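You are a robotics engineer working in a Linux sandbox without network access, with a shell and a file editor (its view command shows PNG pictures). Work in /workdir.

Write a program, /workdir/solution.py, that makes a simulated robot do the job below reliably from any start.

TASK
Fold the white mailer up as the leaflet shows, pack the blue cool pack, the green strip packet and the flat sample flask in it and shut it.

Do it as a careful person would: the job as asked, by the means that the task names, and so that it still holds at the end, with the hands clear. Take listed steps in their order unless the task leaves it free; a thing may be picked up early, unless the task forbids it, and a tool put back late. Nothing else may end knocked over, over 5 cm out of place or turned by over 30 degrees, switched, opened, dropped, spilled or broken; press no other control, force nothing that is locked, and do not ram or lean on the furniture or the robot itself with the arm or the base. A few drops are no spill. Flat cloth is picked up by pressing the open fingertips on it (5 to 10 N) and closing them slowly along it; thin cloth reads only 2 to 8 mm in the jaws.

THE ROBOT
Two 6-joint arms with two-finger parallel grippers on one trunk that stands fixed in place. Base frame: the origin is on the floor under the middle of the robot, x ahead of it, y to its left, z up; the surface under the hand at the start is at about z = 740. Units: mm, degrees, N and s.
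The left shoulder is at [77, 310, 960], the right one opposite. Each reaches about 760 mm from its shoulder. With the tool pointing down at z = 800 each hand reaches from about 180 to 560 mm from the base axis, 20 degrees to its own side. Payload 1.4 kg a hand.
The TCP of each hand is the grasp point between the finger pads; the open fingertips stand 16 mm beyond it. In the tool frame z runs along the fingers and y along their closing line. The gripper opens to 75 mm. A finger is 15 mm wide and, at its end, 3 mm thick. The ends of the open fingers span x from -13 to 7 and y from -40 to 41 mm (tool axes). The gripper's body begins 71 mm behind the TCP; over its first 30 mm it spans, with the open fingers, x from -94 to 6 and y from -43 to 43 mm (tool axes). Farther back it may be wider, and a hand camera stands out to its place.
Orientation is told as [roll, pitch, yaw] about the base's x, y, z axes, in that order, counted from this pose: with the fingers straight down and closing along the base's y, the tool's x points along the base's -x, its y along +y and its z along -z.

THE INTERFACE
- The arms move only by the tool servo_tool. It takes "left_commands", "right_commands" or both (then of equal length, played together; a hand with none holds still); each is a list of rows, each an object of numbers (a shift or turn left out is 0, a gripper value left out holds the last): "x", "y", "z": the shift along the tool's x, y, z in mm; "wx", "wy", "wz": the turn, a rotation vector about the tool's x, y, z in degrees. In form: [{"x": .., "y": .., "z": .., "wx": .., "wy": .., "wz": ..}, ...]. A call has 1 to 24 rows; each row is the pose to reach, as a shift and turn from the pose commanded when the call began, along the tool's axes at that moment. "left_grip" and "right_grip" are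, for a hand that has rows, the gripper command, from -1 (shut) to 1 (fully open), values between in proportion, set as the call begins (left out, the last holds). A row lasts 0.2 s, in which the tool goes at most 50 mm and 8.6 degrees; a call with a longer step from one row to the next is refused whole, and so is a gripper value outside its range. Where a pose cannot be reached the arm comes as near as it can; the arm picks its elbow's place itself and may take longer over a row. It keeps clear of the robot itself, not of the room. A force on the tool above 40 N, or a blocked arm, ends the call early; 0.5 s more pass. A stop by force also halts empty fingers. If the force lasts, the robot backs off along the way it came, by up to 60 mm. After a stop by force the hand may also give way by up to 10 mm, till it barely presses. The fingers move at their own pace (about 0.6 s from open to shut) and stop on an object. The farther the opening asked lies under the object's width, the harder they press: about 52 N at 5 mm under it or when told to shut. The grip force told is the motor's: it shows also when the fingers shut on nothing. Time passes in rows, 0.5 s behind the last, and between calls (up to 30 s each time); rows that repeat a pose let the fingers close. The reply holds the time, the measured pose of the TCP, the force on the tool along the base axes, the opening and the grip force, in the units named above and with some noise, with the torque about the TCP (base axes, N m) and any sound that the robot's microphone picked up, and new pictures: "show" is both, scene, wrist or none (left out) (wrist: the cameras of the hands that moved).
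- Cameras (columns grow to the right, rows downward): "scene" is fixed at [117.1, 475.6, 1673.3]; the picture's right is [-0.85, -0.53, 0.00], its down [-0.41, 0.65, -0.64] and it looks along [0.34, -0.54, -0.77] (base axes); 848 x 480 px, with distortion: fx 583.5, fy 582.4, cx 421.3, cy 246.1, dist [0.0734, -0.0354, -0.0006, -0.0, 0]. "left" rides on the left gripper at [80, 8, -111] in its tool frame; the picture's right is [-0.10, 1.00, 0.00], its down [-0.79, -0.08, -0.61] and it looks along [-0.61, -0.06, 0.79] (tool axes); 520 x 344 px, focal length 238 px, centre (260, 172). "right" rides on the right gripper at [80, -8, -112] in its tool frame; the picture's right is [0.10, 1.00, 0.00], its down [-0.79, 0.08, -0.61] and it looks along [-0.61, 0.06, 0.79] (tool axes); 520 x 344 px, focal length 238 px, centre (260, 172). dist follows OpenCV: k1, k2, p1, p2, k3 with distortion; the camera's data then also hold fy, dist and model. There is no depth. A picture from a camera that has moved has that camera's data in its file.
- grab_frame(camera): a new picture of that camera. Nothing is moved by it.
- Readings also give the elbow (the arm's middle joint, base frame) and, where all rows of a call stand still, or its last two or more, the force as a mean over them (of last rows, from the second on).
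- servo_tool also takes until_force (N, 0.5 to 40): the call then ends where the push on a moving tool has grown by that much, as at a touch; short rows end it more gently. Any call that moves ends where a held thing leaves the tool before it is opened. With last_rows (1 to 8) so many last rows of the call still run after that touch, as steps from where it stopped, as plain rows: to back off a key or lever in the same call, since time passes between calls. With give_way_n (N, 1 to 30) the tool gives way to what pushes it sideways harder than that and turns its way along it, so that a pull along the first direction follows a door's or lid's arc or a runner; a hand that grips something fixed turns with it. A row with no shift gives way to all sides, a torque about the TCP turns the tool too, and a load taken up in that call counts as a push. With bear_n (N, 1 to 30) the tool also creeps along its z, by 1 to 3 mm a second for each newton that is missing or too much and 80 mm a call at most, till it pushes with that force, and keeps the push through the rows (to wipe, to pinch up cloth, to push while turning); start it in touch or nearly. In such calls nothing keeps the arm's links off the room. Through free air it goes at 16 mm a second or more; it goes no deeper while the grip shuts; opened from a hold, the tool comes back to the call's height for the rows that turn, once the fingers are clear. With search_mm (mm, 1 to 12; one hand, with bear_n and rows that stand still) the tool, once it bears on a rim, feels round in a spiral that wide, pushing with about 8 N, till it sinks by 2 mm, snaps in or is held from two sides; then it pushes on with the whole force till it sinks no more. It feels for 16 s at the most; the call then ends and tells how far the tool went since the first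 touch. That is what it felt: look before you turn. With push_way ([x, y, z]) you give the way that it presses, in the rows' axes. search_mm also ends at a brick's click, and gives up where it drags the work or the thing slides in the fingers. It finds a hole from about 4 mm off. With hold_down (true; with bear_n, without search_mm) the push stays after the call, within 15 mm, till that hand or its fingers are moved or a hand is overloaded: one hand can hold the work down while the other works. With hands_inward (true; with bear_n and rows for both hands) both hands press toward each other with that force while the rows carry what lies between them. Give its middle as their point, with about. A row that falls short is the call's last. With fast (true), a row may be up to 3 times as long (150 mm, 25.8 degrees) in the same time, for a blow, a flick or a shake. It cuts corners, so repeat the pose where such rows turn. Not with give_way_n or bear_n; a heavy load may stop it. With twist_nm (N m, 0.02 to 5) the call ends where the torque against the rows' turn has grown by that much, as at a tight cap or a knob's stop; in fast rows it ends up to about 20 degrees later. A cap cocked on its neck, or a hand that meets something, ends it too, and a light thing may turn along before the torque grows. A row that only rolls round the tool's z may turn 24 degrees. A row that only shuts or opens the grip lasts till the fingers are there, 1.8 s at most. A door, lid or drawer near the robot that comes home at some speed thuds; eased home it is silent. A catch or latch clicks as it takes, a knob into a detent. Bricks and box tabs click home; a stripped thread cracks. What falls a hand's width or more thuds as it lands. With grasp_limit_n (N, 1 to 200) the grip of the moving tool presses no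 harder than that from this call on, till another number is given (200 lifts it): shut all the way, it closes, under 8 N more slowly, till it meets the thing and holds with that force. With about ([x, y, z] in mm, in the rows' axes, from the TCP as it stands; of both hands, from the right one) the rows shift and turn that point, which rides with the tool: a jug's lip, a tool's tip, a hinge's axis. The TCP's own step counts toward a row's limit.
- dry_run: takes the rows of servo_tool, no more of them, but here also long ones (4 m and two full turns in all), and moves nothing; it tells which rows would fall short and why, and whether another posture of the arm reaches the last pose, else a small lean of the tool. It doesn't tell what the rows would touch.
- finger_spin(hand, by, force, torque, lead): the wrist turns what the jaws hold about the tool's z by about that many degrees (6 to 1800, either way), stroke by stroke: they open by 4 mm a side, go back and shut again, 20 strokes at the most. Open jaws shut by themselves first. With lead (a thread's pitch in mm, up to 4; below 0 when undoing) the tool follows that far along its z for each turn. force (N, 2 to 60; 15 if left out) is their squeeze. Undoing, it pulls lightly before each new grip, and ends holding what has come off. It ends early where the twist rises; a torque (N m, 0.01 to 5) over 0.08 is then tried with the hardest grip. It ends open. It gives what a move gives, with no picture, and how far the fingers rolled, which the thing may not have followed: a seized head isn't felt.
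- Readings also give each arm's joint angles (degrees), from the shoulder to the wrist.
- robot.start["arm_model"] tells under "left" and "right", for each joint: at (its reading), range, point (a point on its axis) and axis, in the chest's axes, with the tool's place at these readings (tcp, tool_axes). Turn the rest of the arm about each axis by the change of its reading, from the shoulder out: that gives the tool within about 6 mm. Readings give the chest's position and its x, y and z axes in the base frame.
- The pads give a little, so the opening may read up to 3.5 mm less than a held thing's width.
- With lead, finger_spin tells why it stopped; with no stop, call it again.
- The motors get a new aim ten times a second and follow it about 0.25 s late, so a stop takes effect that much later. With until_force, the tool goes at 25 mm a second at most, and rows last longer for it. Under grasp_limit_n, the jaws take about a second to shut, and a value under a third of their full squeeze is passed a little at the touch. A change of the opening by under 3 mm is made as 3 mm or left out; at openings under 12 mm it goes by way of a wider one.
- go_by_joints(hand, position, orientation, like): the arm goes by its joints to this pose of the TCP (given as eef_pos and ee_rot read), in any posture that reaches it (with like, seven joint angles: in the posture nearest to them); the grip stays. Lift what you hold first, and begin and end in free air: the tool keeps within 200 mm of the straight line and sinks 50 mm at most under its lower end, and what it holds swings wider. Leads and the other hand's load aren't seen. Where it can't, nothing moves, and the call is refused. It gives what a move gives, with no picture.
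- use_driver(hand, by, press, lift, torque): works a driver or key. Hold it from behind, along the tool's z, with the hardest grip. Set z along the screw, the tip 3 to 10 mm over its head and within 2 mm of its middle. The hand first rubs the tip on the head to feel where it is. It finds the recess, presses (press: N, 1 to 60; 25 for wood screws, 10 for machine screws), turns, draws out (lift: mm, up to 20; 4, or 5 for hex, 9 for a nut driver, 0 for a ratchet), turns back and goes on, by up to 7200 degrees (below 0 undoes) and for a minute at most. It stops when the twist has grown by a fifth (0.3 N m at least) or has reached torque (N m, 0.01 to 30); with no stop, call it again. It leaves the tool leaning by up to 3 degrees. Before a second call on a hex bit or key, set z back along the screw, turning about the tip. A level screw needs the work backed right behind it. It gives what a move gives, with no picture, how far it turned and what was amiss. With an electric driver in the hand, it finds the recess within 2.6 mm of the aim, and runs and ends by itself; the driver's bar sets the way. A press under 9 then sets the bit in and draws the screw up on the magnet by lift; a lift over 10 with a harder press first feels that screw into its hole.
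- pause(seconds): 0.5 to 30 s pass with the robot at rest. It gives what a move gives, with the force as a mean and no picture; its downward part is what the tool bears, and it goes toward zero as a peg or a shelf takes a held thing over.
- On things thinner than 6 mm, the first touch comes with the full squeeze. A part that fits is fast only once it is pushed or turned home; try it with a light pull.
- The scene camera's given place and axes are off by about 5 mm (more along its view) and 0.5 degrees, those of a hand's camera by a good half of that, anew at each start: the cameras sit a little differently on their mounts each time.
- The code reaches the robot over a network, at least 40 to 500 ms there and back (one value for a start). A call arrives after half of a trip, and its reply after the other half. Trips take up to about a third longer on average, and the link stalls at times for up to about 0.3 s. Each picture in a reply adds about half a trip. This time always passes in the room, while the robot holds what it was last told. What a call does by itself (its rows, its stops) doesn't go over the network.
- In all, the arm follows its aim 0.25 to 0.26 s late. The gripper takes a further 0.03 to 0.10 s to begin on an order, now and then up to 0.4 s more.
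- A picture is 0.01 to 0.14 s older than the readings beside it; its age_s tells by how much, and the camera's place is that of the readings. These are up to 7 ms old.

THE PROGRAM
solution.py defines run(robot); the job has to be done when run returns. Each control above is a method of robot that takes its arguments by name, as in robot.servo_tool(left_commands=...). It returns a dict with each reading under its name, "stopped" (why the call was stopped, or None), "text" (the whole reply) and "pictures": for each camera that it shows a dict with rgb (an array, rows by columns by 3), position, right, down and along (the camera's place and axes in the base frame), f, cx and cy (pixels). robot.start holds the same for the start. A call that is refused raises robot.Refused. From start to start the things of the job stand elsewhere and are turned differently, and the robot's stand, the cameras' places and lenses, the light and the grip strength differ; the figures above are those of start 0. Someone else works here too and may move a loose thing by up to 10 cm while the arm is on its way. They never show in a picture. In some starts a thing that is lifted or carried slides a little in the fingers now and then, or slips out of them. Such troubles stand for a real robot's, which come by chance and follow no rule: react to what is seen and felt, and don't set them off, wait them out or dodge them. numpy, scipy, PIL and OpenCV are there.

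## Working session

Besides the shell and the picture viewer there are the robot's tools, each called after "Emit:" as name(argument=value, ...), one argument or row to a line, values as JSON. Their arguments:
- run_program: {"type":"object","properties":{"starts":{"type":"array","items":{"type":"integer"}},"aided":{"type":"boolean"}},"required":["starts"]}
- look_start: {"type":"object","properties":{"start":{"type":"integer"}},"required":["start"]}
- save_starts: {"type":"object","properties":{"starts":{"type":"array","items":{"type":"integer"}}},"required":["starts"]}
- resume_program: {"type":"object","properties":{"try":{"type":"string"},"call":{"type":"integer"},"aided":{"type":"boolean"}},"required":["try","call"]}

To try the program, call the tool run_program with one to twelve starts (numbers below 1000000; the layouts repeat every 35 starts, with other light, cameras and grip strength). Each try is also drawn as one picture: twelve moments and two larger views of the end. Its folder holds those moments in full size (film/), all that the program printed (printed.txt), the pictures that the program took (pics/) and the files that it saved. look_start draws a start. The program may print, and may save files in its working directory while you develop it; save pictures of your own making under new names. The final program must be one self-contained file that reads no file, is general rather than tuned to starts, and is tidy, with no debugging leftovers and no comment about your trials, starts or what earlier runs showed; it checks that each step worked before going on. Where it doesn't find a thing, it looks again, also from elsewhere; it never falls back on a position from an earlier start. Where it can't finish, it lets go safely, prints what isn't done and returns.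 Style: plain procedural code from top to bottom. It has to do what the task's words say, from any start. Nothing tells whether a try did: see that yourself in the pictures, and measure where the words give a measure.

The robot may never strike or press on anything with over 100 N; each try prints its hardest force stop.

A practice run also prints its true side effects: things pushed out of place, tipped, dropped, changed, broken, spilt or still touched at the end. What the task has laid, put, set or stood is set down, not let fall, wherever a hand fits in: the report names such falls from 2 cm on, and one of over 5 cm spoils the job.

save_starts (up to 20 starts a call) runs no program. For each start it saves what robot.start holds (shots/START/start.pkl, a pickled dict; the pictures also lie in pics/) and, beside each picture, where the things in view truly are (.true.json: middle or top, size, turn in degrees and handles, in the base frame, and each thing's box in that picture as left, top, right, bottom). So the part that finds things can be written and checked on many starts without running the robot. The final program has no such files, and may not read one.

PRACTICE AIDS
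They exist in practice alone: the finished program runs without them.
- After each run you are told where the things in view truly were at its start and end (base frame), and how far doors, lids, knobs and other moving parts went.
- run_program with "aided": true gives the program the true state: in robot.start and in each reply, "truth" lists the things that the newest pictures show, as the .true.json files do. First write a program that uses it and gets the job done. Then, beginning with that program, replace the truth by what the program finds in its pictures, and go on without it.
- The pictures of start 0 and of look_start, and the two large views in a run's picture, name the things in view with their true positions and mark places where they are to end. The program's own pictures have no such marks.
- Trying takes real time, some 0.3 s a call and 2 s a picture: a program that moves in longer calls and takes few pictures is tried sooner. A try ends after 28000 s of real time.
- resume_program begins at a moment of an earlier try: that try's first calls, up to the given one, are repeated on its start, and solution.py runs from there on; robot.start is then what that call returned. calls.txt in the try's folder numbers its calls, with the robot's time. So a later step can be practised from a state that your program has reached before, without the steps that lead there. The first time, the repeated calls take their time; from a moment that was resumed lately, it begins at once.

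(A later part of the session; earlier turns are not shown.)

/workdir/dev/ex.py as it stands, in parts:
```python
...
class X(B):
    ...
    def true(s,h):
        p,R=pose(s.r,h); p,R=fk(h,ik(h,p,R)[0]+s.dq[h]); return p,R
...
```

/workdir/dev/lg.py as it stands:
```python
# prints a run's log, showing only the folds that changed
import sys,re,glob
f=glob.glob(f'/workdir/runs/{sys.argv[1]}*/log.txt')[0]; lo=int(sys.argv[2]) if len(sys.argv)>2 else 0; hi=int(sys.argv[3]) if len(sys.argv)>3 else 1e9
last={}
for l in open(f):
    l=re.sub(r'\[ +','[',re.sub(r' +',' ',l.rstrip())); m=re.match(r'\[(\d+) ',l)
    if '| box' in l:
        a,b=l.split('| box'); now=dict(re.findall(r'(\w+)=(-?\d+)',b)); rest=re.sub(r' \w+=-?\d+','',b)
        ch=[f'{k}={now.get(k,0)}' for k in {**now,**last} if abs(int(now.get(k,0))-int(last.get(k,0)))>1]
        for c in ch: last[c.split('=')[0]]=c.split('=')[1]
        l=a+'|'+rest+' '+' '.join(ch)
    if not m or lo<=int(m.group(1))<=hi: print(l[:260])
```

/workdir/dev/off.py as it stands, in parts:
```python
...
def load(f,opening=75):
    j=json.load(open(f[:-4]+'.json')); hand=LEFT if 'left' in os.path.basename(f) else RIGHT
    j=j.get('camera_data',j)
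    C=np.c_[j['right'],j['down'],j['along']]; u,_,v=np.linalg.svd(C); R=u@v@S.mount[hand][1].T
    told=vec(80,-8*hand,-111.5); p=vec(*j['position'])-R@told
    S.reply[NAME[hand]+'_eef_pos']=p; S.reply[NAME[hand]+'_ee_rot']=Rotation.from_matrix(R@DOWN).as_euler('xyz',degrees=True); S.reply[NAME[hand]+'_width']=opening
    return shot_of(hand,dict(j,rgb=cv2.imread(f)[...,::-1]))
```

View /workdir/dev/z.png

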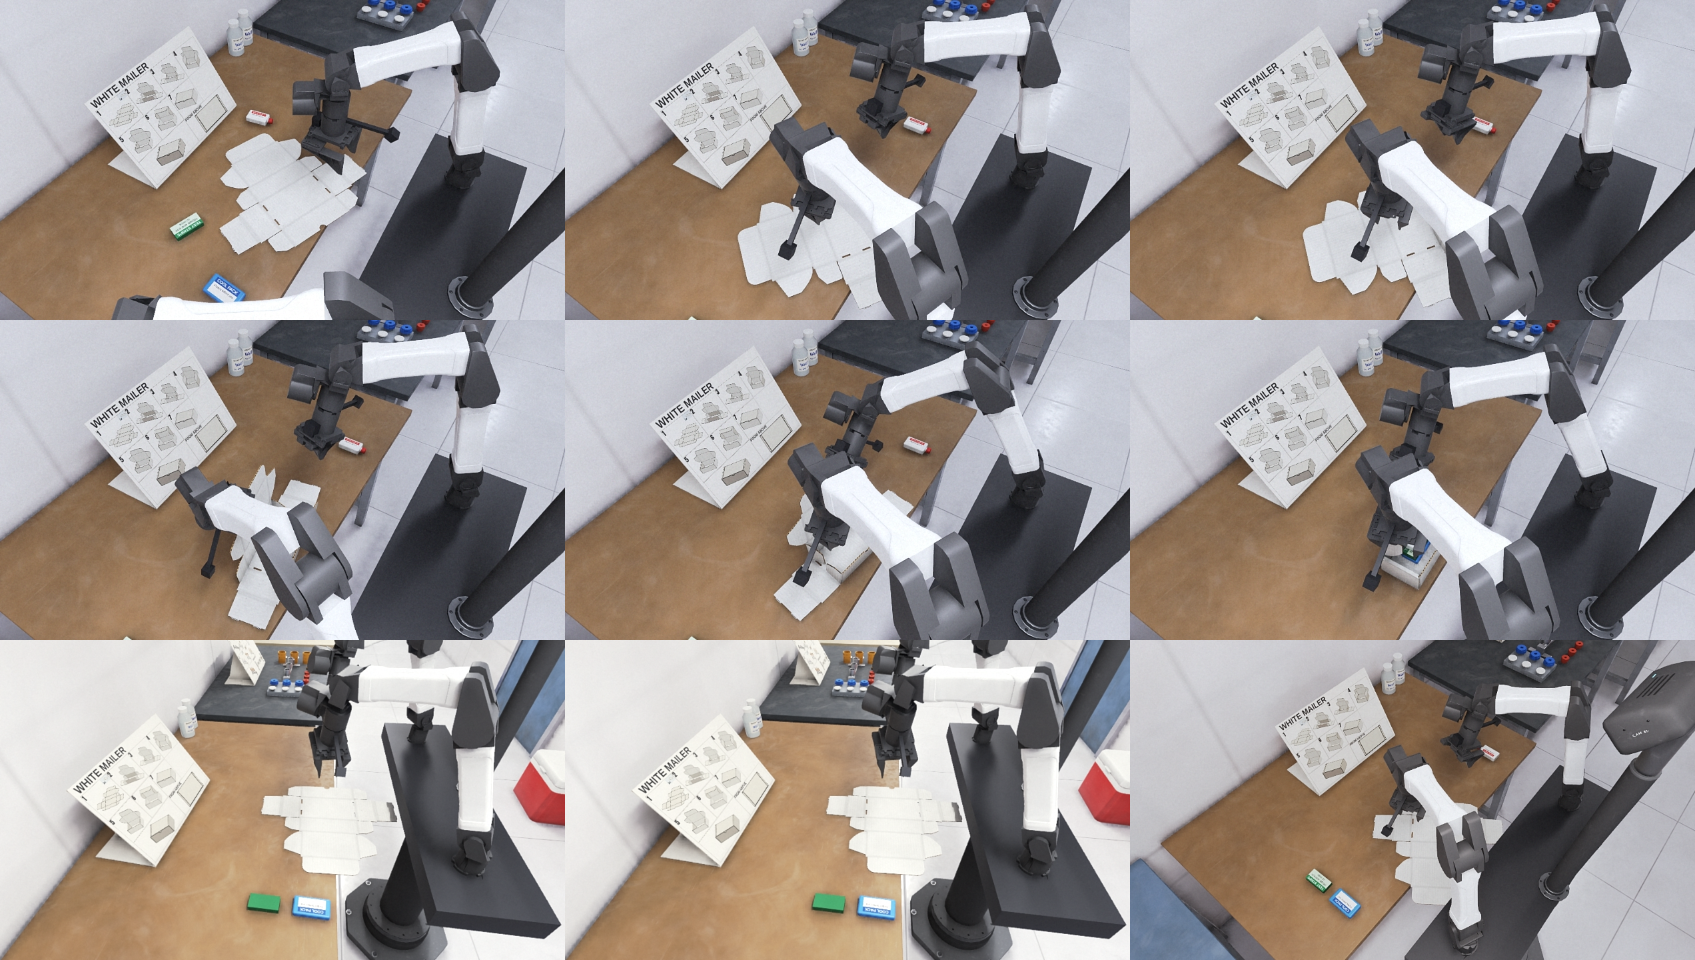

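```bash
cd /workdir/dev; python - <<'EOF'
import json,glob
for N in range(35):
    T={}
    for c in ('scene','left','right'):
        j=json.load(open(f'/workdir/shots/{N}/pics/000_{c}.true.json'))
        for t in (j if isinstance(j,list) else j.get('things',j)): T.setdefault(t['name'],t)
    m=T['white mailer']; lf=[t for n,t in T.items() if 'leaflet' in n]
    it=[(n.split()[-1],int(T[n]['centre'][0]),int(T[n]['centre'][1])) for n in ('blue cool pack','green strip packet','flat sample flask') if n in T]
    print(N,[int(v) for v in m['centre'][:2]],int(m['yaw']),'leaf',[[int(v) for v in t['centre'][:2]] for t in lf],it)
print(list(T))
EOF
python lg.py 054_start19 70 80 | cut -c1-220;  python lg.py 054_start7 70 80 | cut -c1-220; python lg.py 054_start27 65 87 | cut -c1-220
```

```text
0 [420, -94] -112 leaf [] [('pack', 429, 237), ('packet', 625, 145), ('flask', 694, -312)]
1 [395, 110] -55 leaf [] [('pack', 709, 254), ('packet', 406, 349), ('flask', 489, -204)]
2 [455, 37] 80 leaf [] [('pack', 306, 298), ('packet', 602, 346), ('flask', 416, -283)]
3 [294, 7] -129 leaf [] [('pack', 237, 263), ('packet', 366, 312), ('flask', 329, -313)]
4 [394, 80] -132 leaf [] [('pack', 296, 416), ('packet', 520, 350), ('flask', 484, -298)]
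5 [320, -156] -80 leaf [] [('pack', 537, 252), ('packet', 326, 151), ('flask', 329, -542)]
6 [469, -62] -73 leaf [] [('pack', 675, 328), ('packet', 532, 204), ('flask', 645, -347)]
7 [515, -50] 97 leaf [] [('pack', 448, 238), ('packet', 761, 259), ('flask', 605, -370)]
8 [343, 58] -116 leaf [] [('pack', 480, 454), ('packet', 303, 295), ('flask', 331, -315)]
9 [402, 105] -114 leaf [] [('pack', 536, 377), ('packet', 647, 204), ('flask', 475, -175)]
10 [430, -51] -118 leaf [] [('pack', 491, 363), ('packet', 652, 174), ('flask', 389, -328)]
11 [504, -131] -35 leaf [] [('pack', 454, 190), ('packet', 575, 226), ('flask', 396, -358)]
12 [353, -3] -74 leaf [] [('pack', 326, 355), ('packet', 515, 226), ('flask', 291, -236)]
13 [416, 67] -119 leaf [] [('pack', 559, 408), ('packet', 389, 290), ('flask', 624, -252)]
14 [438, 51] -99 leaf [] [('pack', 451, 452), ('packet', 591, 350), ('flask', 603, -181)]
15 [356, 65] -171 leaf [] [('pack', 279, 321), ('packet', 458, 334), ('flask', 443, -327)]
16 [430, 62] -73 leaf [] [('pack', 516, 318), ('packet', 663, 276), ('flask', 430, -237)]
17 [425, 38] -82 leaf [] [('pack', 463, 330), ('packet', 657, 262), ('flask', 520, -272)]
18 [434, 48] -110 leaf [] [('pack', 429, 306), ('packet', 690, 268), ('flask', 636, -213)]
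19 [521, 0] 52 leaf [] [('pack', 504, 442), ('packet', 706, 363), ('flask', 468, -361)]
20 [500, -54] 174 leaf [] [('pack', 402, 226), ('packet', 549, 171), ('flask', 662, -361)]
21 [365, -31] -84 leaf [] [('pack', 347, 325), ('packet', 449, 249), ('flask', 422, -344)]
22 [511, 34] 151 leaf [] [('pack', 467, 399), ('packet', 549, 344), ('flask', 399, -317)]
23 [534, 11] 61 leaf [] [('pack', 399, 300), ('packet', 539, 259), ('flask', 454, -451)]
24 [311, 34] -89 leaf [] [('pack', 307, 365), ('packet', 428, 276), ('flask', 335, -309)]
25 [423, -61] 6 leaf [] [('pack', 232, 287), ('packet', 375, 379), ('flask', 476, -264)]
26 [311, -5] 144 leaf [] [('pack', 285, 477), ('packet', 481, 416), ('flask', 396, -304)]
27 [361, 37] -91 leaf [] [('pack', 421, 439), ('packet', 592, 240), ('flask', 461, -242)]
28 [405, 18] -80 leaf [] [('pack', 535, 317), ('packet', 355, 341), ('flask', 568, -223)]
29 [412, 99] -87 leaf [] [('pack', 550, 395), ('packet', 656, 317), ('flask', 646, -191)]
30 [442, -31] -125 leaf [] [('pack', 461, 384), ('packet', 673, 236), ('flask', 520, -358)]
31 [361, -77] -91 leaf [] [('pack', 489, 157), ('packet', 405, 282), ('flask', 468, -433)]
32 [366, -64] -49 leaf [] [('pack', 511, 259), ('packet', 377, 331), ('flask', 344, -275)]
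33 [326, 113] -108 leaf [] [('pack', 261, 358), ('packet', 494, 306), ('flask', 412, -165)]
34 [377, -13] -107 leaf [] [('pack', 367, 416), ('packet', 558, 314), ('flask', 503, -287)]
['white mailer', 'blue cool pack', 'white mailer inside', 'green strip packet', 'flat sample flask', 'white mailer right outer wall', 'white mailer right front ear', 'white mailer right wall top', 'white mailer left front ear', 'white mailer front wall', 'white mailer left inner wall', 'white mailer left wall top', 'white mailer right inner wall', 'white mailer right back ear', 'white mailer left outer wall', 'white mailer back wall']
[70 98s] R aim[-403 -9 190] tip[-402 -9 190] f[0 0 0] w51 | 521 0 52 
[70 98s] STEP 4 lay the flask aside ok real 153s box 521 0 52
[71 100s] L aim[48 150 231] tip[48 151 231] f[0 0 0] w48 R aim[-182 -15 234] tip[-182 -14 234] f[0 0 0] w51 | 521 0 52 
[72 100s] FIT L 0.34 99 dbox [0 2 0] err [-3 14 2] dtcp [0 0 0]
[73 100s] FIT R 0.43 122 dbox [-1 0 0] err [-4 14 2] dtcp [0 0 0]
[74 104s] L aim[16 204 3] tip[15 206 1] f[0 0 -7] w0 R aim[-4 -88 3] tip[-6 -85 2] f[1 0 -9] w0 | 521 0 52 
[75 108s] L aim[134 13 3] tip[141 42 0] f[-3 -11 -11] w0 R aim[-150 83 3] tip[-152 95 2] f[-1 4 -8] w0 | 521 0 52 
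[76 109s] L aim[134 13 53] tip[133 14 50] f[0 0 0] w0 R aim[-150 83 53] tip[-148 86 53] f[0 0 0] w0 | 521 0 52 
[77 111s] L aim[-117 78 231] tip[-117 79 232] f[0 0 0] w0 R aim[86 -119 234] tip[86 -118 233] f[0 0 0] w0 | 521 0 52 
[78 111s] FAILED <run_path>.Failed: the mailer was not seen box 521 0 52
[80 113s] L aim[-117 78 231] tip[-117 78 232] f[0 0 0] w35 | 521 0 52 
[70 104s] R aim[-239 252 190] tip[-240 254 189] f[0 0 1] w51 | 515 -50 97 
[70 104s] STEP 4 lay the flask aside ok real 160s box 515 -50 97
[71 106s] L aim[201 65 230] tip[202 67 231] f[0 0 0] w48 R aim[-75 99 230] tip[-76 101 230] f[0 0 0] w51 | 515 -50 97 
[72 106s] FIT L 0.55 152 dbox [0 1 0] err [-5 0 0] dtcp [1 0 1]
[73 106s] FIT R 0.41 116 dbox [0 0 0] err [-5 0 0] dtcp [0 0 0]
[74 110s] L aim[128 176 3] tip[128 179 2] f[0 0 -8] w0 R aim[-92 -84 3] tip[-92 -83 3] f[0 0 -8] w0 | 515 -50 97 
[75 114s] L aim[213 -69 3] tip[245 2 -3] f[-10 -16 -17] w0 R aim[-5 193 3] tip[1 199 3] f[3 3 -8] w0 | 361 9 43 
[76 116s] L aim[213 -69 53] tip[216 -66 47] f[0 0 1] w0 R aim[-5 193 53] tip[-4 193 53] f[0 0 0] w0 | 370 4 37 
[77 118s] L aim[-37 139 230] tip[-37 138 228] f[0 0 1] w0 R aim[-23 -139 230] tip[-22 -141 228] f[0 0 1] w0 | 370 4 37 
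[78 118s] FAILED <run_path>.Failed: the mailer was not seen box 370 4 37
[80 120s] L aim[-37 139 230] tip[-39 138 230] f[0 0 0] w35 | 370 4 37 
[65 75s] R aim[365 -66 190] tip[363 -69 189] f[0 0 0] w51 | 361 37 -91 
[65 75s] STEP 4 lay the flask aside ok real 119s box 361 37 -91
[66 77s] L aim[-100 -2 235] tip[-100 -1 235] f[0 0 0] w48 R aim[190 -6 233] tip[191 -7 233] f[0 0 0] w51 | 361 37 -91 
[67 77s] FIT L 0.58 158 dbox [2 0 0] err [-7 9 1] dtcp [1 0 0]
[68 77s] FIT R 0.68 197 dbox [1 1 0] err [-6 10 2] dtcp [2 1 1]
[69 80s] L aim[-216 36 3] tip[-217 35 1] f[0 0 -7] w0 R aim[200 -36 3] tip[199 -38 2] f[0 0 -8] w0 | 361 37 -91 
[70 82s] L aim[-108 -95 3] tip[-101 -97 3] f[4 -2 -9] w0 R aim[194 200 3] tip[198 200 1] f[-3 5 -8] w0 | 381 -21 -56 
[71 84s] L aim[-108 -95 53] tip[-109 -97 51] f[0 0 1] w0 R aim[194 200 53] tip[198 198 51] f[-1 0 0] w0 | 381 -21 -56 
[72 85s] L aim[-109 102 235] tip[-110 103 235] f[0 0 0] w0 R aim[57 -136 233] tip[56 -136 231] f[0 0 1] w0 | 381 -21 -56 
[73 85s] FIT L 0.54 154 dbox [-39 -9 -20] err [-5 12 1] dtcp [0 0 0]
[74 85s] FIT R 0.61 179 dbox [2 0 0] err [-3 11 2] dtcp [0 0 0]
[75 88s] L aim[-128 184 3] tip[-130 185 0] f[0 0 -7] w0 R aim[128 -92 3] tip[127 -93 2] f[0 0 -8] w0 | 381 -21 -56 
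[76 89s] L aim[-160 178 3] tip[-175 173 1] f[-4 -2 -8] w0 R aim[162 -18 3] tip[168 -4 0] f[1 4 -6] w0 | 401 -11 -43 
[77 90s] L aim[-160 178 53] tip[-165 180 52] f[1 0 0] w0 R aim[162 -18 53] tip[163 -20 50] f[0 0 1] w0 | 403 -11 -43 
[78 92s] L aim[-115 95 235] tip[-116 96 232] f[0 0 1] w0 R aim[66 -132 233] tip[64 -132 231] f[0 0 1] w0 | 403 -11 -43 
[79 92s] FIT L 0.51 157 dbox [-17 1 -2] err [-5 12 2] dtcp [0 0 0]
[80 92s] FIT R 0.66 192 dbox [1 0 0] err [-4 12 2] dtcp [0 0 0]
[81 95s] L aim[-64 260 3] tip[-67 260 0] f[0 0 -7] w0 R aim[128 -92 3] tip[129 -93 2] f[0 0 -8] w0 | 403 -11 -43 
[82 96s] L aim[-55 269 3] tip[-40 283 2] f[2 2 -6] w0 R aim[142 -81 3] tip[153 -75 2] f[3 3 -7] w0 | 425 -12 -43 
[83 97s] L aim[-55 269 53] tip[-59 270 48] f[0 0 1] w0 R aim[142 -81 53] tip[146 -84 50] f[-1 0 1] w0 | 427 -12 -43 
[84 99s] L aim[-117 93 235] tip[-117 94 232] f[0 0 1] w0 R aim[69 -131 233] tip[68 -130 235] f[0 0 -1] w0 | 427 -12 -43 
[85 99s] FIT L 0.57 157 dbox [7 1 -1] err [-5 13 2] dtcp [0 0 0]
[86 99s] FIT R 0.72 207 dbox [1 0 0] err [-5 13 2] dtcp [0 0 0]
[87 99s] STEP 5 slide the blank into place ok real 175s box 427 -12 -43
```

```bash
cd /workdir/dev; python lg.py 054_start27 189 200 | cut -c1-200; python lg.py 054_start27 293 322 | cut -c1-200; echo; python lg.py 054_start0 274 304 | cut -c1-200
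```

```text
[189 248s] STEP 8 raise the back wall ok real 536s box 440 -7 -43 F=85 B=86 Lid=10 lfe=-8 rfe=-6
[190 250s] L aim[-50 54 147] tip[-49 50 142] f[-1 0 2] w2 | 436 -28 -57 tilt1 B=81 Lid=9
[191 251s] L aim[-50 -10 133] tip[-49 -10 130] f[-1 -1 -6] w2 | 437 -29 -57 B=102 Lid=16
[192 252s] L aim[-50 -44 110] tip[-47 -47 104] f[-2 0 -4] w2 | 446 -28 -58 B=132 Lid=2
[193 253s] L aim[-50 -66 85] tip[-46 -66 86] f[-2 -1 -5] w2 | 447 -28 -58 B=138 Lid=10 lbe=-2
[195 268s] L aim[-50 54 147] tip[-46 54 142] f[-3 -1 1] w2 | 450 -24 -58 tilt1 B=89 Lid=3 lbe=0
[196 268s] L aim[-50 54 147] tip[-46 55 142] f[-3 -1 1] w2 | 450 -24 -58 
[197 268s] STEP 9 crease the back wall ok real 604s box 450 -24 -58 F=85 B=89 Lid=4 lfe=-8 rfe=-6
[198 270s] L aim[-50 72 146] tip[-51 74 141] f[0 -1 1] w2 | 406 -19 -81 B=81
[199 270s] L aim[-50 72 146] tip[-52 75 138] f[-1 -1 -8] w2 | 406 -19 -81 Lid=5
[200 271s] R aim[137 -56 233] tip[139 -55 232] f[0 0 0] w0 | 406 -19 -81 B=79
[293 371s] STEP 13 fold the left back ear ok real 967s box 398 -6 -103 F=86 B=73 Lid=10 lfe=90 lbe=99 rfe=90 rbe=100
[294 372s] R aim[50 54 147] tip[54 52 147] f[-1 0 0] w2 | 394 -9 -91 B=83 Lid=6
[295 373s] R aim[50 54 147] tip[54 52 144] f[-1 0 -10] w2 | 394 -9 -91 
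[296 373s] FIT L 0.52 114 dbox [-10 4 -1] err [-4 13 2] dtcp [0 0 0] lid=7/7.0 front=86/85.8 back=82/81.9
[297 376s] L aim[-250 15 6] tip[-254 14 5] f[1 1 0] w0 R aim[53 65 183] tip[58 64 176] f[-1 0 1] w2 | 399 1 -91 tilt12 B=75 Lid=3
[298 377s] L aim[-203 15 6] tip[-208 11 1] f[1 1 0] w0 | 399 1 -91 tilt12 
[299 378s] R aim[53 65 147] tip[58 66 144] f[-1 0 -10] w2 | 397 -10 -91 B=81 Lid=9 lO=7 lT=4 lI=4
[300 379s] L aim[-193 11 34] tip[-196 13 31] f[2 0 1] w0 | 397 -10 -91 lO=16 lT=10 lI=9
[301 380s] L aim[-172 6 71] tip[-171 6 66] f[1 0 2] w0 | 397 -10 -90 lO=38 lT=8 lI=6
[302 381s] L aim[-136 1 94] tip[-133 0 93] f[0 -1 2] w0 | 397 -10 -90 lO=66
[303 382s] L aim[-97 -4 100] tip[-92 -4 101] f[-1 -1 3] w0 | 397 -10 -90 lO=90 lT=6
[304 384s] L aim[-118 -4 80] tip[-116 -4 82] f[-1 -1 2] w66 | 397 -10 -90 Lid=11
[305 384s] L aim[-99 -4 81] tip[-99 -2 81] f[-1 -2 3] w66 | 397 -10 -90 lfe=102 lT=19 lI=13
[306 385s] L aim[-87 -4 72] tip[-80 -2 79] f[-1 -2 2] w66 | 397 -10 -90 lfe=106 lT=35
[307 386s] L aim[-81 -4 63] tip[-73 -2 68] f[-2 -2 3] w66 | 397 -10 -90 lT=55
[308 387s] L aim[-80 -4 49] tip[-69 -1 58] f[-2 -2 3] w66 | 397 -10 -90 lT=72
[309 388s] L aim[-84 -4 37] tip[-69 3 49] f[-3 -2 2] w66 | 397 -10 -90 lfe=98 lT=76 lI=22
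[310 389s] L aim[-84 0 34] tip[-83 0 28] f[-3 -2 1] w43 | 397 -10 -90 lfe=92 lbe=94 lT=71 lI=78
[311 390s] L aim[-90 0 26] tip[-88 -2 19] f[-2 -1 1] w32 | 397 -10 -90 lfe=90 lbe=90 lT=68 lI=96
[312 391s] L aim[-94 0 18] tip[-90 0 16] f[-1 0 1] w26 | 397 -10 -90 lT=66 lI=103
[313 393s] L aim[-96 0 17] tip[-89 3 18] f[-1 -1 1] w19 | 400 -11 -91 STOP stopped in row 4 (left hand): the held thing left the tool; the commanded pose i lT=58 lI=116
[314 394s] L aim[-96 0 17] tip[-92 2 16] f[-1 -1 1] w12 R aim[53 65 147] tip[58 67 143] f[-1 0 -9] w2 | 399 -11 -91 lT=60 lI=119
[315 395s] L aim[-96 0 17] tip[-92 1 15] f[-1 -1 -4] w12 | 399 -11 -91 
[316 396s] L aim[-98 0 7] tip[-93 0 6] f[-1 0 -11] w12 | 399 -11 -91 
[317 397s] L aim[-96 0 16] tip[-96 -1 13] f[0 0 1] w30 | 399 -11 -91 lI=115
[318 398s] L aim[-96 -65 105] tip[-99 -64 102] f[0 -1 1] w30 | 398 -8 -91 lbe=87 lO=51 lT=37 lI=68
[319 402s] L aim[-94 -8 66] tip[-95 -13 66] f[0 1 -18] w30 | 398 -8 -91 lbe=89 lT=39 lI=78
[320 404s] L aim[-130 -50 130] tip[-130 -53 129] f[0 0 0] w30 | 398 -8 -91 lT=37 lI=68
[321 404s] L aim[-143 -27 235] tip[-140 -29 235] f[-1 0 0] w30 | 398 -8 -91 
[321 404s] FAILED <run_path>.Failed: the side wall's tabs did not click home box 398 -8 -91 F=85 B=80 Lid=11 lfe=90 lbe=88 lO=50 lT=37 lI=68 rfe=89 rbe=99

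[274 397s] STEP 13 fold the left back ear ok real 996s box 402 4 -101 F=85 B=79 Lid=4 lfe=90 lbe=100 rfe=89 rbe=100
[275 399s] R aim[50 54 147] tip[54 52 145] f[-1 0 0] w2 | 404 5 -88 tilt3 B=84 Lid=2
[276 400s] R aim[50 54 147] tip[55 49 136] f[0 0 -8] w2 | 401 3 -88 B=87
[277 400s] FIT L 0.63 142 dbox [-7 0 -1] err [-8 -3 -1] dtcp [0 0 0] lid=2/2.4 front=86/84.8 back=87/86.6
[278 403s] L aim[-250 15 6] tip[-253 16 5] f[1 0 0] w0 R aim[49 62 183] tip[54 61 178] f[-1 0 1] w2 | 408 20 -88 tilt14 B=76 Lid=0
[279 404s] L aim[-203 15 6] tip[-206 16 3] f[0 0 1] w0 | 408 19 -88 tilt14 
[280 406s] R aim[49 62 147] tip[55 59 136] f[0 0 -8] w2 | 403 2 -88 B=87 Lid=2 lO=8 lT=5 lI=5
[281 407s] L aim[-193 11 34] tip[-195 16 31] f[0 -1 2] w0 | 403 2 -87 lO=17 lT=10 lI=9
[282 408s] L aim[-172 6 71] tip[-169 2 69] f[0 -1 2] w0 | 402 2 -87 lO=41 lT=7 lI=6
[283 409s] L aim[-136 1 94] tip[-132 -2 95] f[0 -1 2] w0 | 402 2 -87 lO=68
[284 410s] L aim[-97 -4 100] tip[-93 -5 103] f[0 -1 1] w0 | 402 2 -87 lO=90
[285 412s] L aim[-118 -4 80] tip[-118 -2 81] f[0 -1 1] w66 | 402 2 -87 lT=5
[286 413s] L aim[-99 -4 81] tip[-101 -1 78] f[0 -1 2] w66 | 402 2 -87 lfe=94 lT=19 lI=13
[287 414s] L aim[-87 -4 72] tip[-83 -3 76] f[0 -1 1] w66 | 402 2 -87 lT=38
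[288 415s] L aim[-81 -4 63] tip[-75 -2 67] f[-1 -2 1] w66 | 402 2 -87 lT=56
[289 416s] L aim[-80 -4 49] tip[-73 -2 54] f[-1 -2 2] w66 | 402 2 -87 lT=76
[290 417s] L aim[-84 -4 37] tip[-75 0 43] f[-2 -2 2] w66 | 402 2 -87 lfe=92 lT=92
[291 418s] L aim[-84 0 34] tip[-88 -1 26] f[-2 -2 1] w43 | 402 2 -87 lfe=89 lbe=92 lT=95 lI=55
[292 419s] L aim[-90 0 26] tip[-89 -1 20] f[-2 -1 0] w32 | 402 2 -87 lbe=89 lI=66
[293 421s] L aim[-94 0 18] tip[-89 3 18] f[-1 -1 1] w26 | 404 3 -88 STOP stopped in row 1 (left hand): the held thing left the tool; the commanded pose i lT=80 lI=88
[294 422s] L aim[-94 0 18] tip[-89 -1 18] f[-1 1 0] w26 R aim[49 62 147] tip[56 59 136] f[0 0 -8] w2 | 403 3 -88 
[295 424s] L aim[-96 0 17] tip[-94 1 19] f[0 0 -1] w12 | 404 2 -88 STOP stopped in row 4 (left hand): the held thing left the tool; the commanded pose i lT=70 lI=110
[296 425s] L aim[-96 0 17] tip[-95 1 19] f[0 0 -1] w12 R aim[49 62 147] tip[56 59 136] f[0 0 -8] w2 | 404 2 -88 
[297 426s] L aim[-96 0 17] tip[-95 1 18] f[0 0 -5] w13 | 404 2 -88 lT=74 lI=107
[298 428s] L aim[-98 0 7] tip[-94 -1 4] f[-1 0 -11] w12 | 404 2 -88 heard: click, click F=86 lT=80 lI=101
[299 429s] L aim[-96 0 16] tip[-100 -3 10] f[0 -1 2] w30 | 404 2 -88 F=88
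[300 431s] L aim[-96 -65 105] tip[-96 -65 104] f[0 0 0] w30 | 404 2 -88 
[301 434s] L aim[-94 -8 66] tip[-95 -12 64] f[0 0 -18] w29 | 404 2 -88 lT=85 lI=95
[302 436s] L aim[-130 -50 130] tip[-130 -50 129] f[0 0 0] w30 | 404 2 -88 
[303 438s] L aim[-138 -26 230] tip[-138 -25 232] f[0 0 -1] w30 | 404 2 -88 
[304 438s] STEP 14 roll the left side wall ok real 1139s box 404 2 -88 F=88 B=87 Lid=2 lfe=90 lbe=90 lO=90 lT=85 lI=94 rfe=89 rbe=100
```

```bash
cd /workdir/dev; python lg.py 054_start27 87 161 | grep -v "^\[[0-9]* [0-9]*s\] FIT" | cut -c1-190
```

```text
[87 99s] STEP 5 slide the blank into place ok real 175s box 427 -12 -43
[90 102s] R aim[107 -330 190] tip[107 -329 190] f[0 0 0] w0 | 427 -12 -43 
[91 104s] L aim[-30 -85 1] tip[-29 -91 -1] f[0 1 -20] w75 | 427 -12 -43 
[92 110s] L aim[-30 -85 1] tip[-30 -91 -1] f[0 1 -19] w68 | 425 -14 -43 
[93 111s] L aim[-30 -82 7] tip[-30 -90 5] f[0 1 -20] w67 | 425 -14 -43 F=10
[94 112s] L aim[-30 -81 10] tip[-30 -89 8] f[0 1 -19] w67 | 425 -14 -43 F=16
[95 112s] L aim[-30 -80 13] tip[-30 -88 10] f[0 1 -19] w66 | 425 -14 -43 F=22
[96 113s] L aim[-30 -79 15] tip[-30 -87 13] f[0 1 -19] w64 | 425 -14 -43 F=27
[97 114s] L aim[-30 -78 19] tip[-30 -86 15] f[0 2 -18] w59 | 426 -13 -43 F=33
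[98 116s] L aim[-30 -78 79] tip[-28 -78 77] f[0 0 1] w75 | 427 -11 -43 F=9
[99 117s] L aim[-117 91 235] tip[-117 95 233] f[0 -1 1] w75 | 427 -11 -43 
[100 119s] L aim[-117 91 235] tip[-117 95 233] f[0 -1 0] w75 R aim[70 -131 233] tip[71 -130 231] f[0 0 1] w0 | 427 -11 -43 
[103 122s] L aim[20 62 3] tip[17 61 -3] f[0 0 -11] w0 R aim[25 -119 13] tip[26 -118 13] f[0 0 -2] w30 | 427 -11 -43 
[104 123s] R aim[25 -95 14] tip[27 -115 14] f[-2 14 -7] w30 | 427 -11 -43 STOP stopped in row 3 (right hand): the force on the tool passed its limit at 40 N (t 
[104 123s] FAILED <run_path>.Failed: stopped in row 3 (right hand): the force on the tool passed its limit at 40 N (the readings are from after the stop); the commanded pose is now the measu
[106 124s] L aim[19 60 4] tip[26 57 16] f[0 0 -2] w35 | 427 -10 -43 
[107 125s] L aim[-32 104 63] tip[-33 104 58] f[0 0 1] w35 | 427 -8 -43 
[108 127s] L aim[-116 90 235] tip[-115 87 231] f[0 0 1] w35 | 427 -8 -43 
[109 128s] R aim[27 -115 14] tip[27 -113 17] f[0 0 -1] w40 | 427 -8 -43 
[110 129s] R aim[26 -189 65] tip[29 -187 65] f[0 -1 1] w40 | 427 -8 -43 
[111 131s] R aim[72 -132 233] tip[70 -132 232] f[0 0 0] w40 | 427 -8 -43 
[114 133s] R aim[111 -332 190] tip[112 -333 190] f[0 0 0] w40 | 427 -8 -43 
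[115 136s] L aim[-30 -85 1] tip[-31 -92 -1] f[0 1 -20] w75 | 427 -8 -43 
[116 142s] L aim[-30 -85 1] tip[-32 -91 -2] f[0 1 -19] w66 | 425 -10 -43 
[117 142s] L aim[-30 -81 7] tip[-32 -90 4] f[0 1 -19] w65 | 425 -10 -43 F=20
[118 144s] L aim[-30 -80 9] tip[-32 -88 7] f[0 1 -19] w65 | 425 -10 -43 F=26
[119 144s] L aim[-30 -79 12] tip[-32 -88 9] f[0 1 -19] w64 | 425 -10 -43 F=31
[120 145s] L aim[-30 -78 15] tip[-31 -86 12] f[0 1 -19] w63 | 425 -10 -43 F=36
[121 146s] L aim[-30 -77 19] tip[-32 -85 15] f[0 2 -19] w59 | 426 -9 -43 F=42
[122 148s] L aim[-30 -77 79] tip[-30 -81 70] f[0 1 2] w75 | 426 -8 -43 F=16
[123 149s] L aim[-115 88 235] tip[-111 88 231] f[-1 0 2] w75 | 426 -8 -43 
[124 151s] L aim[-115 88 235] tip[-111 89 230] f[-1 0 2] w75 R aim[73 -134 233] tip[72 -136 235] f[0 0 -1] w40 | 426 -8 -43 
[127 154s] L aim[20 62 3] tip[18 64 -3] f[0 0 -11] w0 R aim[25 -119 13] tip[25 -120 13] f[0 0 -2] w30 | 426 -8 -43 
[128 156s] R aim[25 -95 14] tip[26 -113 14] f[-2 12 -7] w30 | 426 -8 -43 STOP stopped in row 4 (right hand): the force on the tool passed its limit at 40 N (t 
[128 156s] FAILED <run_path>.Failed: stopped in row 4 (right hand): the force on the tool passed its limit at 40 N (the readings are from after the stop); the commanded pose is now the measu
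[130 157s] L aim[20 63 4] tip[27 61 16] f[0 0 -2] w35 | 426 -6 -43 
[131 158s] L aim[-33 107 63] tip[-34 106 57] f[-1 0 1] w35 | 426 -5 -43 
[132 159s] L aim[-114 87 235] tip[-111 84 229] f[-1 0 2] w35 | 426 -5 -43 
[133 160s] R aim[26 -113 14] tip[26 -111 18] f[0 0 -1] w40 | 426 -5 -43 
[134 161s] R aim[25 -186 66] tip[25 -186 68] f[0 1 -1] w40 | 426 -5 -43 
[135 164s] R aim[73 -134 233] tip[75 -139 231] f[0 1 0] w40 | 426 -5 -43 
[138 166s] R aim[114 -334 190] tip[113 -336 190] f[0 0 0] w40 | 426 -5 -43 
[139 168s] L aim[-30 -85 1] tip[-32 -91 -2] f[0 1 -19] w75 | 426 -5 -43 
[140 174s] L aim[-30 -85 1] tip[-32 -90 -2] f[0 1 -19] w66 | 424 -7 -43 
[141 175s] L aim[-30 -81 7] tip[-31 -88 4] f[0 1 -19] w65 | 424 -7 -43 F=27
[142 176s] L aim[-30 -80 9] tip[-32 -86 7] f[0 1 -19] w64 | 424 -7 -43 F=33
[143 177s] L aim[-30 -79 12] tip[-32 -85 9] f[0 1 -19] w64 | 424 -7 -43 F=39
[144 178s] L aim[-30 -78 15] tip[-31 -85 12] f[0 1 -19] w60 | 425 -7 -43 F=44
[145 179s] L aim[-30 -77 19] tip[-31 -83 14] f[0 1 -19] w58 | 426 -6 -43 F=49
[146 181s] L aim[-30 -77 79] tip[-30 -80 69] f[0 1 3] w75 | 426 -4 -43 F=21
[147 182s] L aim[-113 85 235] tip[-111 81 228] f[-1 1 2] w75 | 426 -4 -43 
[148 184s] L aim[-113 85 235] tip[-111 82 228] f[-1 1 2] w75 R aim[75 -136 233] tip[75 -139 231] f[0 0 1] w40 | 426 -4 -43 
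[151 187s] L aim[20 62 3] tip[17 65 -3] f[0 0 -11] w0 R aim[25 -119 13] tip[24 -121 13] f[0 1 -3] w30 | 426 -5 -43 
[152 189s] R aim[25 -95 14] tip[28 -87 22] f[0 2 -1] w30 | 426 -5 -43 
[153 190s] R aim[25 -89 34] tip[29 -81 43] f[0 0 1] w30 | 426 -4 -43 tilt6 F=24 B=6
[154 191s] R aim[25 -74 22] tip[27 -69 27] f[0 1 0] w30 | 426 -5 -43 tilt3 B=3
[155 192s] R aim[25 -79 19] tip[25 -79 16] f[0 -1 -4] w2 | 426 -5 -43 F=34 B=0
[156 193s] R aim[25 -79 19] tip[25 -79 16] f[0 -1 -4] w2 | 426 -5 -43 
[157 194s] R aim[25 -48 31] tip[25 -50 30] f[0 0 -5] w2 | 426 -5 -42 F=101
[158 196s] R aim[25 -71 26] tip[24 -71 26] f[0 0 0] w2 | 426 -5 -42 F=54
[159 198s] L aim[-112 85 235] tip[-111 83 230] f[-1 0 2] w0 R aim[25 -71 26] tip[23 -76 24] f[0 1 -1] w40 | 426 -5 -42 F=49
[160 200s] R aim[114 -335 190] tip[112 -336 186] f[0 0 2] w40 | 426 -5 -42 
[161 200s] STEP 6 raise the front wall ok real 413s box 426 -5 -42 F=49
```

```bash
cd /workdir/dev; python lg.py 054_start0 429 456 | cut -c1-190; echo; python lg.py 051 | tail -32 | cut -c1-190; cat geo.py | head -70
```

```text
[429 615s] STEP 22 crease the flap ok real 1661s box 409 10 -89 F=90 B=90 Tk=48 lfe=90 lbe=90 lO=90 lT=85 lI=95 lW=95 rfe=90 rbe=90 rO=90 rT=84 rI=95 rW=95
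[430 615s] FIT L 0.76 224 dbox [1 6 0] err [-8 -4 -1] dtcp [0 0 0] lid=1/0.7 flap=49/47.9
[431 615s] FIT R 0.79 149 dbox [2 -1 0] err [-6 -4 -1] dtcp [0 0 0] lid=1/0.7 flap=49/47.9
[432 619s] L aim[-92 -38 72] tip[-94 -41 67] f[0 0 -11] w0 R aim[10 59 209] tip[8 56 204] f[1 0 1] w50 | 409 10 -89 
[433 620s] R aim[10 43 199] tip[7 43 195] f[1 0 1] w50 | 409 10 -89 Lid=4 Tk=52
[434 621s] R aim[10 30 186] tip[7 33 189] f[0 0 0] w50 | 409 10 -89 Lid=7 Tk=59
[435 622s] R aim[10 20 171] tip[8 23 175] f[0 0 -1] w50 | 409 10 -89 Lid=11 Tk=78
[436 622s] R aim[10 16 157] tip[8 17 163] f[0 0 -2] w50 | 409 10 -89 Lid=15 Tk=91
[437 624s] R aim[10 18 148] tip[8 15 156] f[-1 1 -4] w50 | 409 10 -89 Lid=17 Tk=100
[438 624s] R aim[10 20 141] tip[10 15 133] f[0 1 -2] w50 | 409 10 -89 Lid=10 Tk=123
[439 625s] R aim[10 8 130] tip[9 13 124] f[1 -1 0] w50 | 409 10 -89 
[440 627s] R aim[10 1 123] tip[10 6 119] f[1 -3 -1] w50 | 408 9 -89 Lid=16
[441 628s] R aim[10 -6 116] tip[11 -1 114] f[0 -3 -2] w50 | 408 9 -90 Lid=22
[442 629s] R aim[10 -11 108] tip[11 -7 108] f[0 -3 -3] w50 | 408 9 -90 Lid=29
[443 630s] R aim[10 -15 99] tip[11 -10 102] f[0 -3 -4] w50 | 408 9 -90 Lid=34
[444 631s] R aim[10 -17 92] tip[11 -12 94] f[0 -3 -5] w50 | 406 9 -90 pack@[412 0 751 90 0] packet@[414 7 768 -89 0] flask@[419 -11 787 -88 0] Lid=38
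[445 632s] R aim[10 -19 84] tip[11 -13 90] f[-1 -3 -6] w50 | 406 9 -90 Lid=40
[446 633s] R aim[10 -20 80] tip[11 -14 85] f[-1 -3 -7] w50 | 406 9 -90 Lid=44 Tk=125
[447 634s] R aim[10 -20 80] tip[12 -15 84] f[-1 -3 -8] w50 | 406 9 -90 
[448 637s] L aim[-58 -4 121] tip[-57 -5 122] f[0 0 0] w0 | 397 11 -90 pack@[405 2 751 90 0] packet@[407 9 768 -89 0] flask@[413 -9 787 -88 0] 
[449 638s] L aim[-58 -13 108] tip[-57 -3 117] f[1 -2 -7] w0 R aim[10 -23 82] tip[10 -15 83] f[1 -3 2] w50 | 389 11 -90 pack@[399 2 751 91 0] packet@[401 9 768 -88 0] flask@[407 -9 787 -87 0]
[450 640s] L aim[-58 -13 108] tip[-61 -8 106] f[0 -2 -5] w0 R aim[10 -23 82] tip[10 -23 83] f[0 0 0] w50 | 380 11 -87 pack@[391 2 751 94 0] packet@[393 9 768 -86 0] flask@[400 -8 787 -84 0] 
[451 642s] R aim[25 -53 149] tip[23 -56 144] f[1 -1 2] w58 | 363 10 -78 pack@[376 2 751 102 0] packet@[377 9 768 -77 0] flask@[386 -7 787 -76 0] Lid=25 Tk=70
[452 644s] L aim[-58 -22 85] tip[-70 -28 67] f[1 -1 -6] w0 R aim[148 -30 231] tip[149 -29 230] f[0 0 0] w59 | 349 3 -73 pack@[364 -3 751 107 0] packet@[364 4 768 -72 0] flask@[375 -11 787 -7
[453 646s] L aim[-132 -29 230] tip[-134 -31 228] f[0 0 0] w0 | 347 2 -72 
[454 646s] STEP 23 tuck the flap in ok real 1763s box 347 2 -72 F=90 B=91 Lid=18 Tk=60 lfe=90 lbe=90 lO=90 lT=85 lI=95 lW=94 rfe=90 rbe=90 rO=90 rT=84 rI=95 rW=95
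[455 646s] FIT L 0.42 100 dbox [-63 -7 17] err [-7 -3 -1] dtcp [0 0 0] lid=80/18.4 flap=100/60.2
[456 646s] FIT R 0.52 45 dbox [0 0 0] err [-7 -3 -1] dtcp [0 0 0] lid=80/18.4 flap=100/60.2

[317 424s] R aim[10 20 141] tip[6 10 138] f[1 2 -5] w50 | 418 -21 -88 Lid=27 Tk=113
[318 424s] SAVE caught real 26s box 418 -21 -88 F=90 B=91 Lid=27 Tk=113 lfe=90 lbe=90 lO=90 lT=89 lI=90 lW=94 rfe=90 rbe=90 rO=90 rT=82 rI=97 rW=95
[319 425s] R aim[10 8 130] tip[9 3 119] f[1 2 -2] w50 | 418 -21 -88 Lid=24 Tk=123
[319 425s] lid 26.02711246242911 64.4021605102362
[320 425s] R aim[10 1 123] tip[9 5 120] f[1 0 -1] w50 | 418 -21 -88 Lid=20
[320 425s] lid 23.53835285167855 67.306917478968
[321 426s] R aim[10 -6 116] tip[10 0 114] f[1 -3 -1] w51 | 418 -21 -88 Lid=26
[321 426s] lid 29.3338659548307 67.1654065368179
[322 427s] R aim[10 -11 108] tip[10 -7 108] f[1 -3 -3] w51 | 418 -21 -88 Lid=32
[322 427s] lid 36.65850917757631 67.77426674695579
[323 428s] R aim[10 -15 99] tip[10 -11 102] f[0 -3 -4] w51 | 418 -21 -88 Lid=37 Tk=121
[323 428s] lid 42.2900542851269 67.5704352708085
[324 428s] R aim[10 -17 92] tip[10 -13 97] f[-1 -2 -6] w51 | 418 -21 -88 Lid=41
[324 428s] lid 46.37762216848361 66.76010719851682
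[325 429s] R aim[10 -19 84] tip[10 -14 89] f[0 -2 -7] w51 | 418 -21 -88 Lid=46 Tk=123
[325 429s] lid 52.127630714432925 62.85296582856445
[326 430s] R aim[10 -20 80] tip[10 -16 85] f[-1 -2 -8] w52 | 418 -21 -88 Lid=49
[326 430s] lid 55.841711950637674 62.15977182301042
[327 431s] R aim[10 -20 80] tip[11 -16 83] f[0 -1 -9] w52 | 418 -21 -88 
[327 431s] lid 57.29020823179149 61.61060209511653
[328 431s] SAVE entered real 57s box 418 -21 -88 F=90 B=91 Lid=50 Tk=123 lfe=90 lbe=90 lO=90 lT=89 lI=90 lW=94 rfe=90 rbe=90 rO=90 rT=82 rI=97 rW=95
[329 434s] L aim[-58 -12 110] tip[-62 -16 93] f[-1 -2 -1] w0 | 418 -22 -86 STOP stopped in row 8 (right hand): the held thing left the tool; the commanded pose Lid=70 Tk=118
[330 435s] L aim[-58 -12 110] tip[-66 -22 96] f[1 0 -3] w0 R aim[10 -20 80] tip[13 -27 71] f[0 -1 -7] w49 | 418 -21 -86 tilt1 F=88 Tk=116
[331 435s] L aim[-58 -18 98] tip[-65 -25 87] f[1 0 -6] w0 R aim[10 -20 80] tip[11 -25 74] f[0 0 0] w50 | 418 -22 -86 Lid=75 Tk=118
[332 436s] L aim[-58 -22 88] tip[-65 -31 77] f[1 0 -8] w0 | 418 -22 -86 Lid=82 Tk=124
[333 436s] SAVE down real 80s box 418 -22 -86 F=88 B=91 Lid=82 Tk=124 lfe=90 lbe=90 lO=90 lT=89 lI=90 lW=94 rfe=90 rbe=90 rO=90 rT=82 rI=97 rW=95
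[334 438s] R aim[47 -56 127] tip[48 -59 123] f[0 0 1] w61 | 399 -44 -88 Lid=77 Tk=100
[335 440s] L aim[-58 -24 71] tip[-70 -33 64] f[4 2 -15] w0 R aim[300 0 190] tip[300 -3 188] f[0 0 1] w61 | 400 -47 -88 
[336 440s] SAVE pressed real 94s box 400 -47 -88 F=89 B=91 Lid=77 Tk=100 lfe=90 lbe=90 lO=90 lT=89 lI=90 lW=94 rfe=90 rbe=90 rO=90 rT=82 rI=97 rW=95
[337 446s] box 400 -47 -88 F=89 B=91 Lid=77 Tk=100 lfe=90 lbe=90 lO=90 lT=89 lI=90 lW=94 rfe=90 rbe=90 rO=90 rT=82 rI=97 rW=95
[338 449s] L aim[-504 -144 190] tip[-504 -147 195] f[0 0 -2] w0 | 399 -51 -88 
[341 453s] SAVE shut real 122s box 399 -51 -88 F=89 B=91 Lid=77 Tk=100 lfe=90 lbe=90 lO=90 lT=89 lI=90 lW=94 rfe=90 rbe=90 rO=90 rT=82 rI=97 rW=95
from main import *
from scipy.spatial import cKDTree
np.set_printoptions(precision=1,suppress=True,linewidth=170)
def boxpts(lo,hi,d=7):
    g=[np.linspace(a,b,max(2,int((b-a)/d)+1)) for a,b in zip(lo,hi)]
    P=np.stack(np.meshgrid(*g,indexing='ij'),-1).reshape(-1,3)
    return P[(np.isclose(P,lo)|np.isclose(P,hi)).any(1)]
def cyl(a,b,r,d=9):
    a,b=vec(*a),vec(*b); z=unit(b-a); x=unit(np.cross(z,(.3,.5,.8))); y=np.cross(z,x)
    return np.array([a+(b-a)*t+r*(x*cos(k)+y*sin(k)) for t in np.linspace(0,1,int(np.linalg.norm(b-a)/d)+2) for k in np.arange(0,360,20)])
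def finger(s,w):
    P=[]
    for z in np.r_[np.arange(16,-50,-3),-51,-56,-60]:
        xf=np.interp(-z,[-16,-8,28,42,50,60],[-8,-14,-45,-70,-94,-94]); t=np.interp(-z,[-16,12,52],[2,5.6,23])
        for x in np.linspace(7,xf,int((7-xf)/4)+2):
            for y in ((0,t) if xf<x<7 and z>-59 else np.linspace(0,t,int(t/4)+2)): P.append((x,s*(w/2+y),z))
    return np.array(P)
_H={}
def toolpts(w):
    w=round(w)
    if w not in _H: _H[w]={'f+':finger(1,w),'f-':finger(-1,w),'body':np.r_[boxpts((-88,-43,-101),(8,43,-68)),cyl((-44,0,-100),(-44,0,-195),31),boxpts((-95,-22,-125),(-75,22,-95))],
      'cam':np.r_[boxpts((-14,-6,-128),(78,6,-116)),boxpts((70,-22,-138),(104,22,-104))]}
    return _H[w]
def handpts(hand,w,opening):
    p=w.at-w.R@w.point; q,m=joints(hand,p,w.R); _,_,pts,ax=chain(hand,q)
    D={k:v@w.R.T+p for k,v in toolpts(opening).items()}
    up=-hand*ax[4]
    D['wrist']=np.r_[cyl(pts[4]+up*30,pts[4]+up*85,32),cyl(pts[3]-ax[3]*35,pts[3]+ax[3]*35,35)]
    D['arm']=np.r_[cyl(pts[2],pts[3],36,15),cyl(pts[1],pts[2],36,20)]
    return D,q,m
def polydist(P,poly):
    a=poly; e=np.roll(poly,-1,0)-a; d=P[:,None,:2]-a
    t=np.clip((d*e).sum(-1)/(e*e).sum(-1),0,1); dd=np.linalg.norm(d-t[...,None]*e,axis=-1).min(1)
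    c=((a[:,1]>P[:,None,1])!=(a[:,1]+e[:,1]>P[:,None,1]))&(d[...,0]<e[:,0]*d[...,1]/(e[:,1]+1e-12))
    return np.where(c.sum(1)%2==1,0,dd)
def nm(k): return k if isinstance(k,str) else 'LR'[k[1]>0]+k[0].replace(' ','')
def check(hands,folds,tag='',near=12,quiet=False):
    """hands: {hand:(way,opening)}"""
    F=panel_frames(folds); out=tag; clouds={}; worst=99
    for h,(w,o) in hands.items():
        D,q,m=handpts(h,w,o); clouds[h]=np.concatenate(list(D.values())); worst=min(worst,m)
        out+=f' | {"LR"[h>0]} m={m:.0f}'+(f' q={np.round(q).astype(int)}' if m<6 else '')
        for part,P in D.items():
            if P[:,2].min()-TABLE<near and part[0]!='f': out+=f' {part}/table={P[:,2].min()-TABLE:.0f}'
            if part!='arm':
                d=np.linalg.norm(np.maximum(0,np.c_[P[:,0]-160,np.abs(P[:,2]-821)-41]),axis=1).min()
                if d<25: out+=f' {part}/plank={d:.0f}'
            B=(P-vec(S.box[0],S.box[1],TABLE))@rz(S.box[2])
            for k,(R,p) in F.items():
                L=(B-p)@R; L=L[np.abs(L[:,2]-1.3)<near+2]
                if not len(L) or (part[0]=='f' and abs(R[2,2]-1)<1e-3 and abs(p[2])<.1): continue
                d=np.hypot(polydist(L,PANELS[k].outline),np.maximum(0,np.abs(L[:,2]-1.3)-1.3)).min()
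                if d<near: out+=f' {part}/{nm(k)}={d:.0f}'
    if len(clouds)==2:
        d=cKDTree(clouds[1]).query(clouds[-1])[0].min(); out+=f' | hands={d:.0f}'
    if not quiet: print(out)
    return worst
def draw(hands,folds,views=((0,90),(0,15)),size=330,scale=.62,centre=(0,20,60)):
    ims=[]; F=panel_frames(folds)
    for az,el in views:
        V=np.array([[cos(az),sin(az),0],[-sin(az)*sin(el),cos(az)*sin(el),cos(el)],[sin(az)*cos(el),-cos(az)*cos(el),sin(el)]])
        im=np.full((size,size,3),255,np.uint8); pr=lambda P:(((P-vec(*centre))@V.T)[:,:2]*(scale,-scale)+size/2).astype(np.int32)
        for h,(w,o) in hands.items():
            for part,P in handpts(h,w,o)[0].items():
                col={'f':(0,0,200) if h<0 else (200,0,0),'c':(0,160,0)}.get(part[0],(170,170,170))
                for u,v in pr((P-vec(S.box[0],S.box[1],TABLE))@rz(S.box[2])):
                    if 0<=u<size and 0<=v<size: im[v,u]=col
        for k,(R,p) in F.items():
            o=PANELS[k].outline; cv2.polylines(im,[pr(np.c_[o,np.full(len(o),1.3)]@R.T+p)],True,(0,0,0),1)
        ims.append(im)
```

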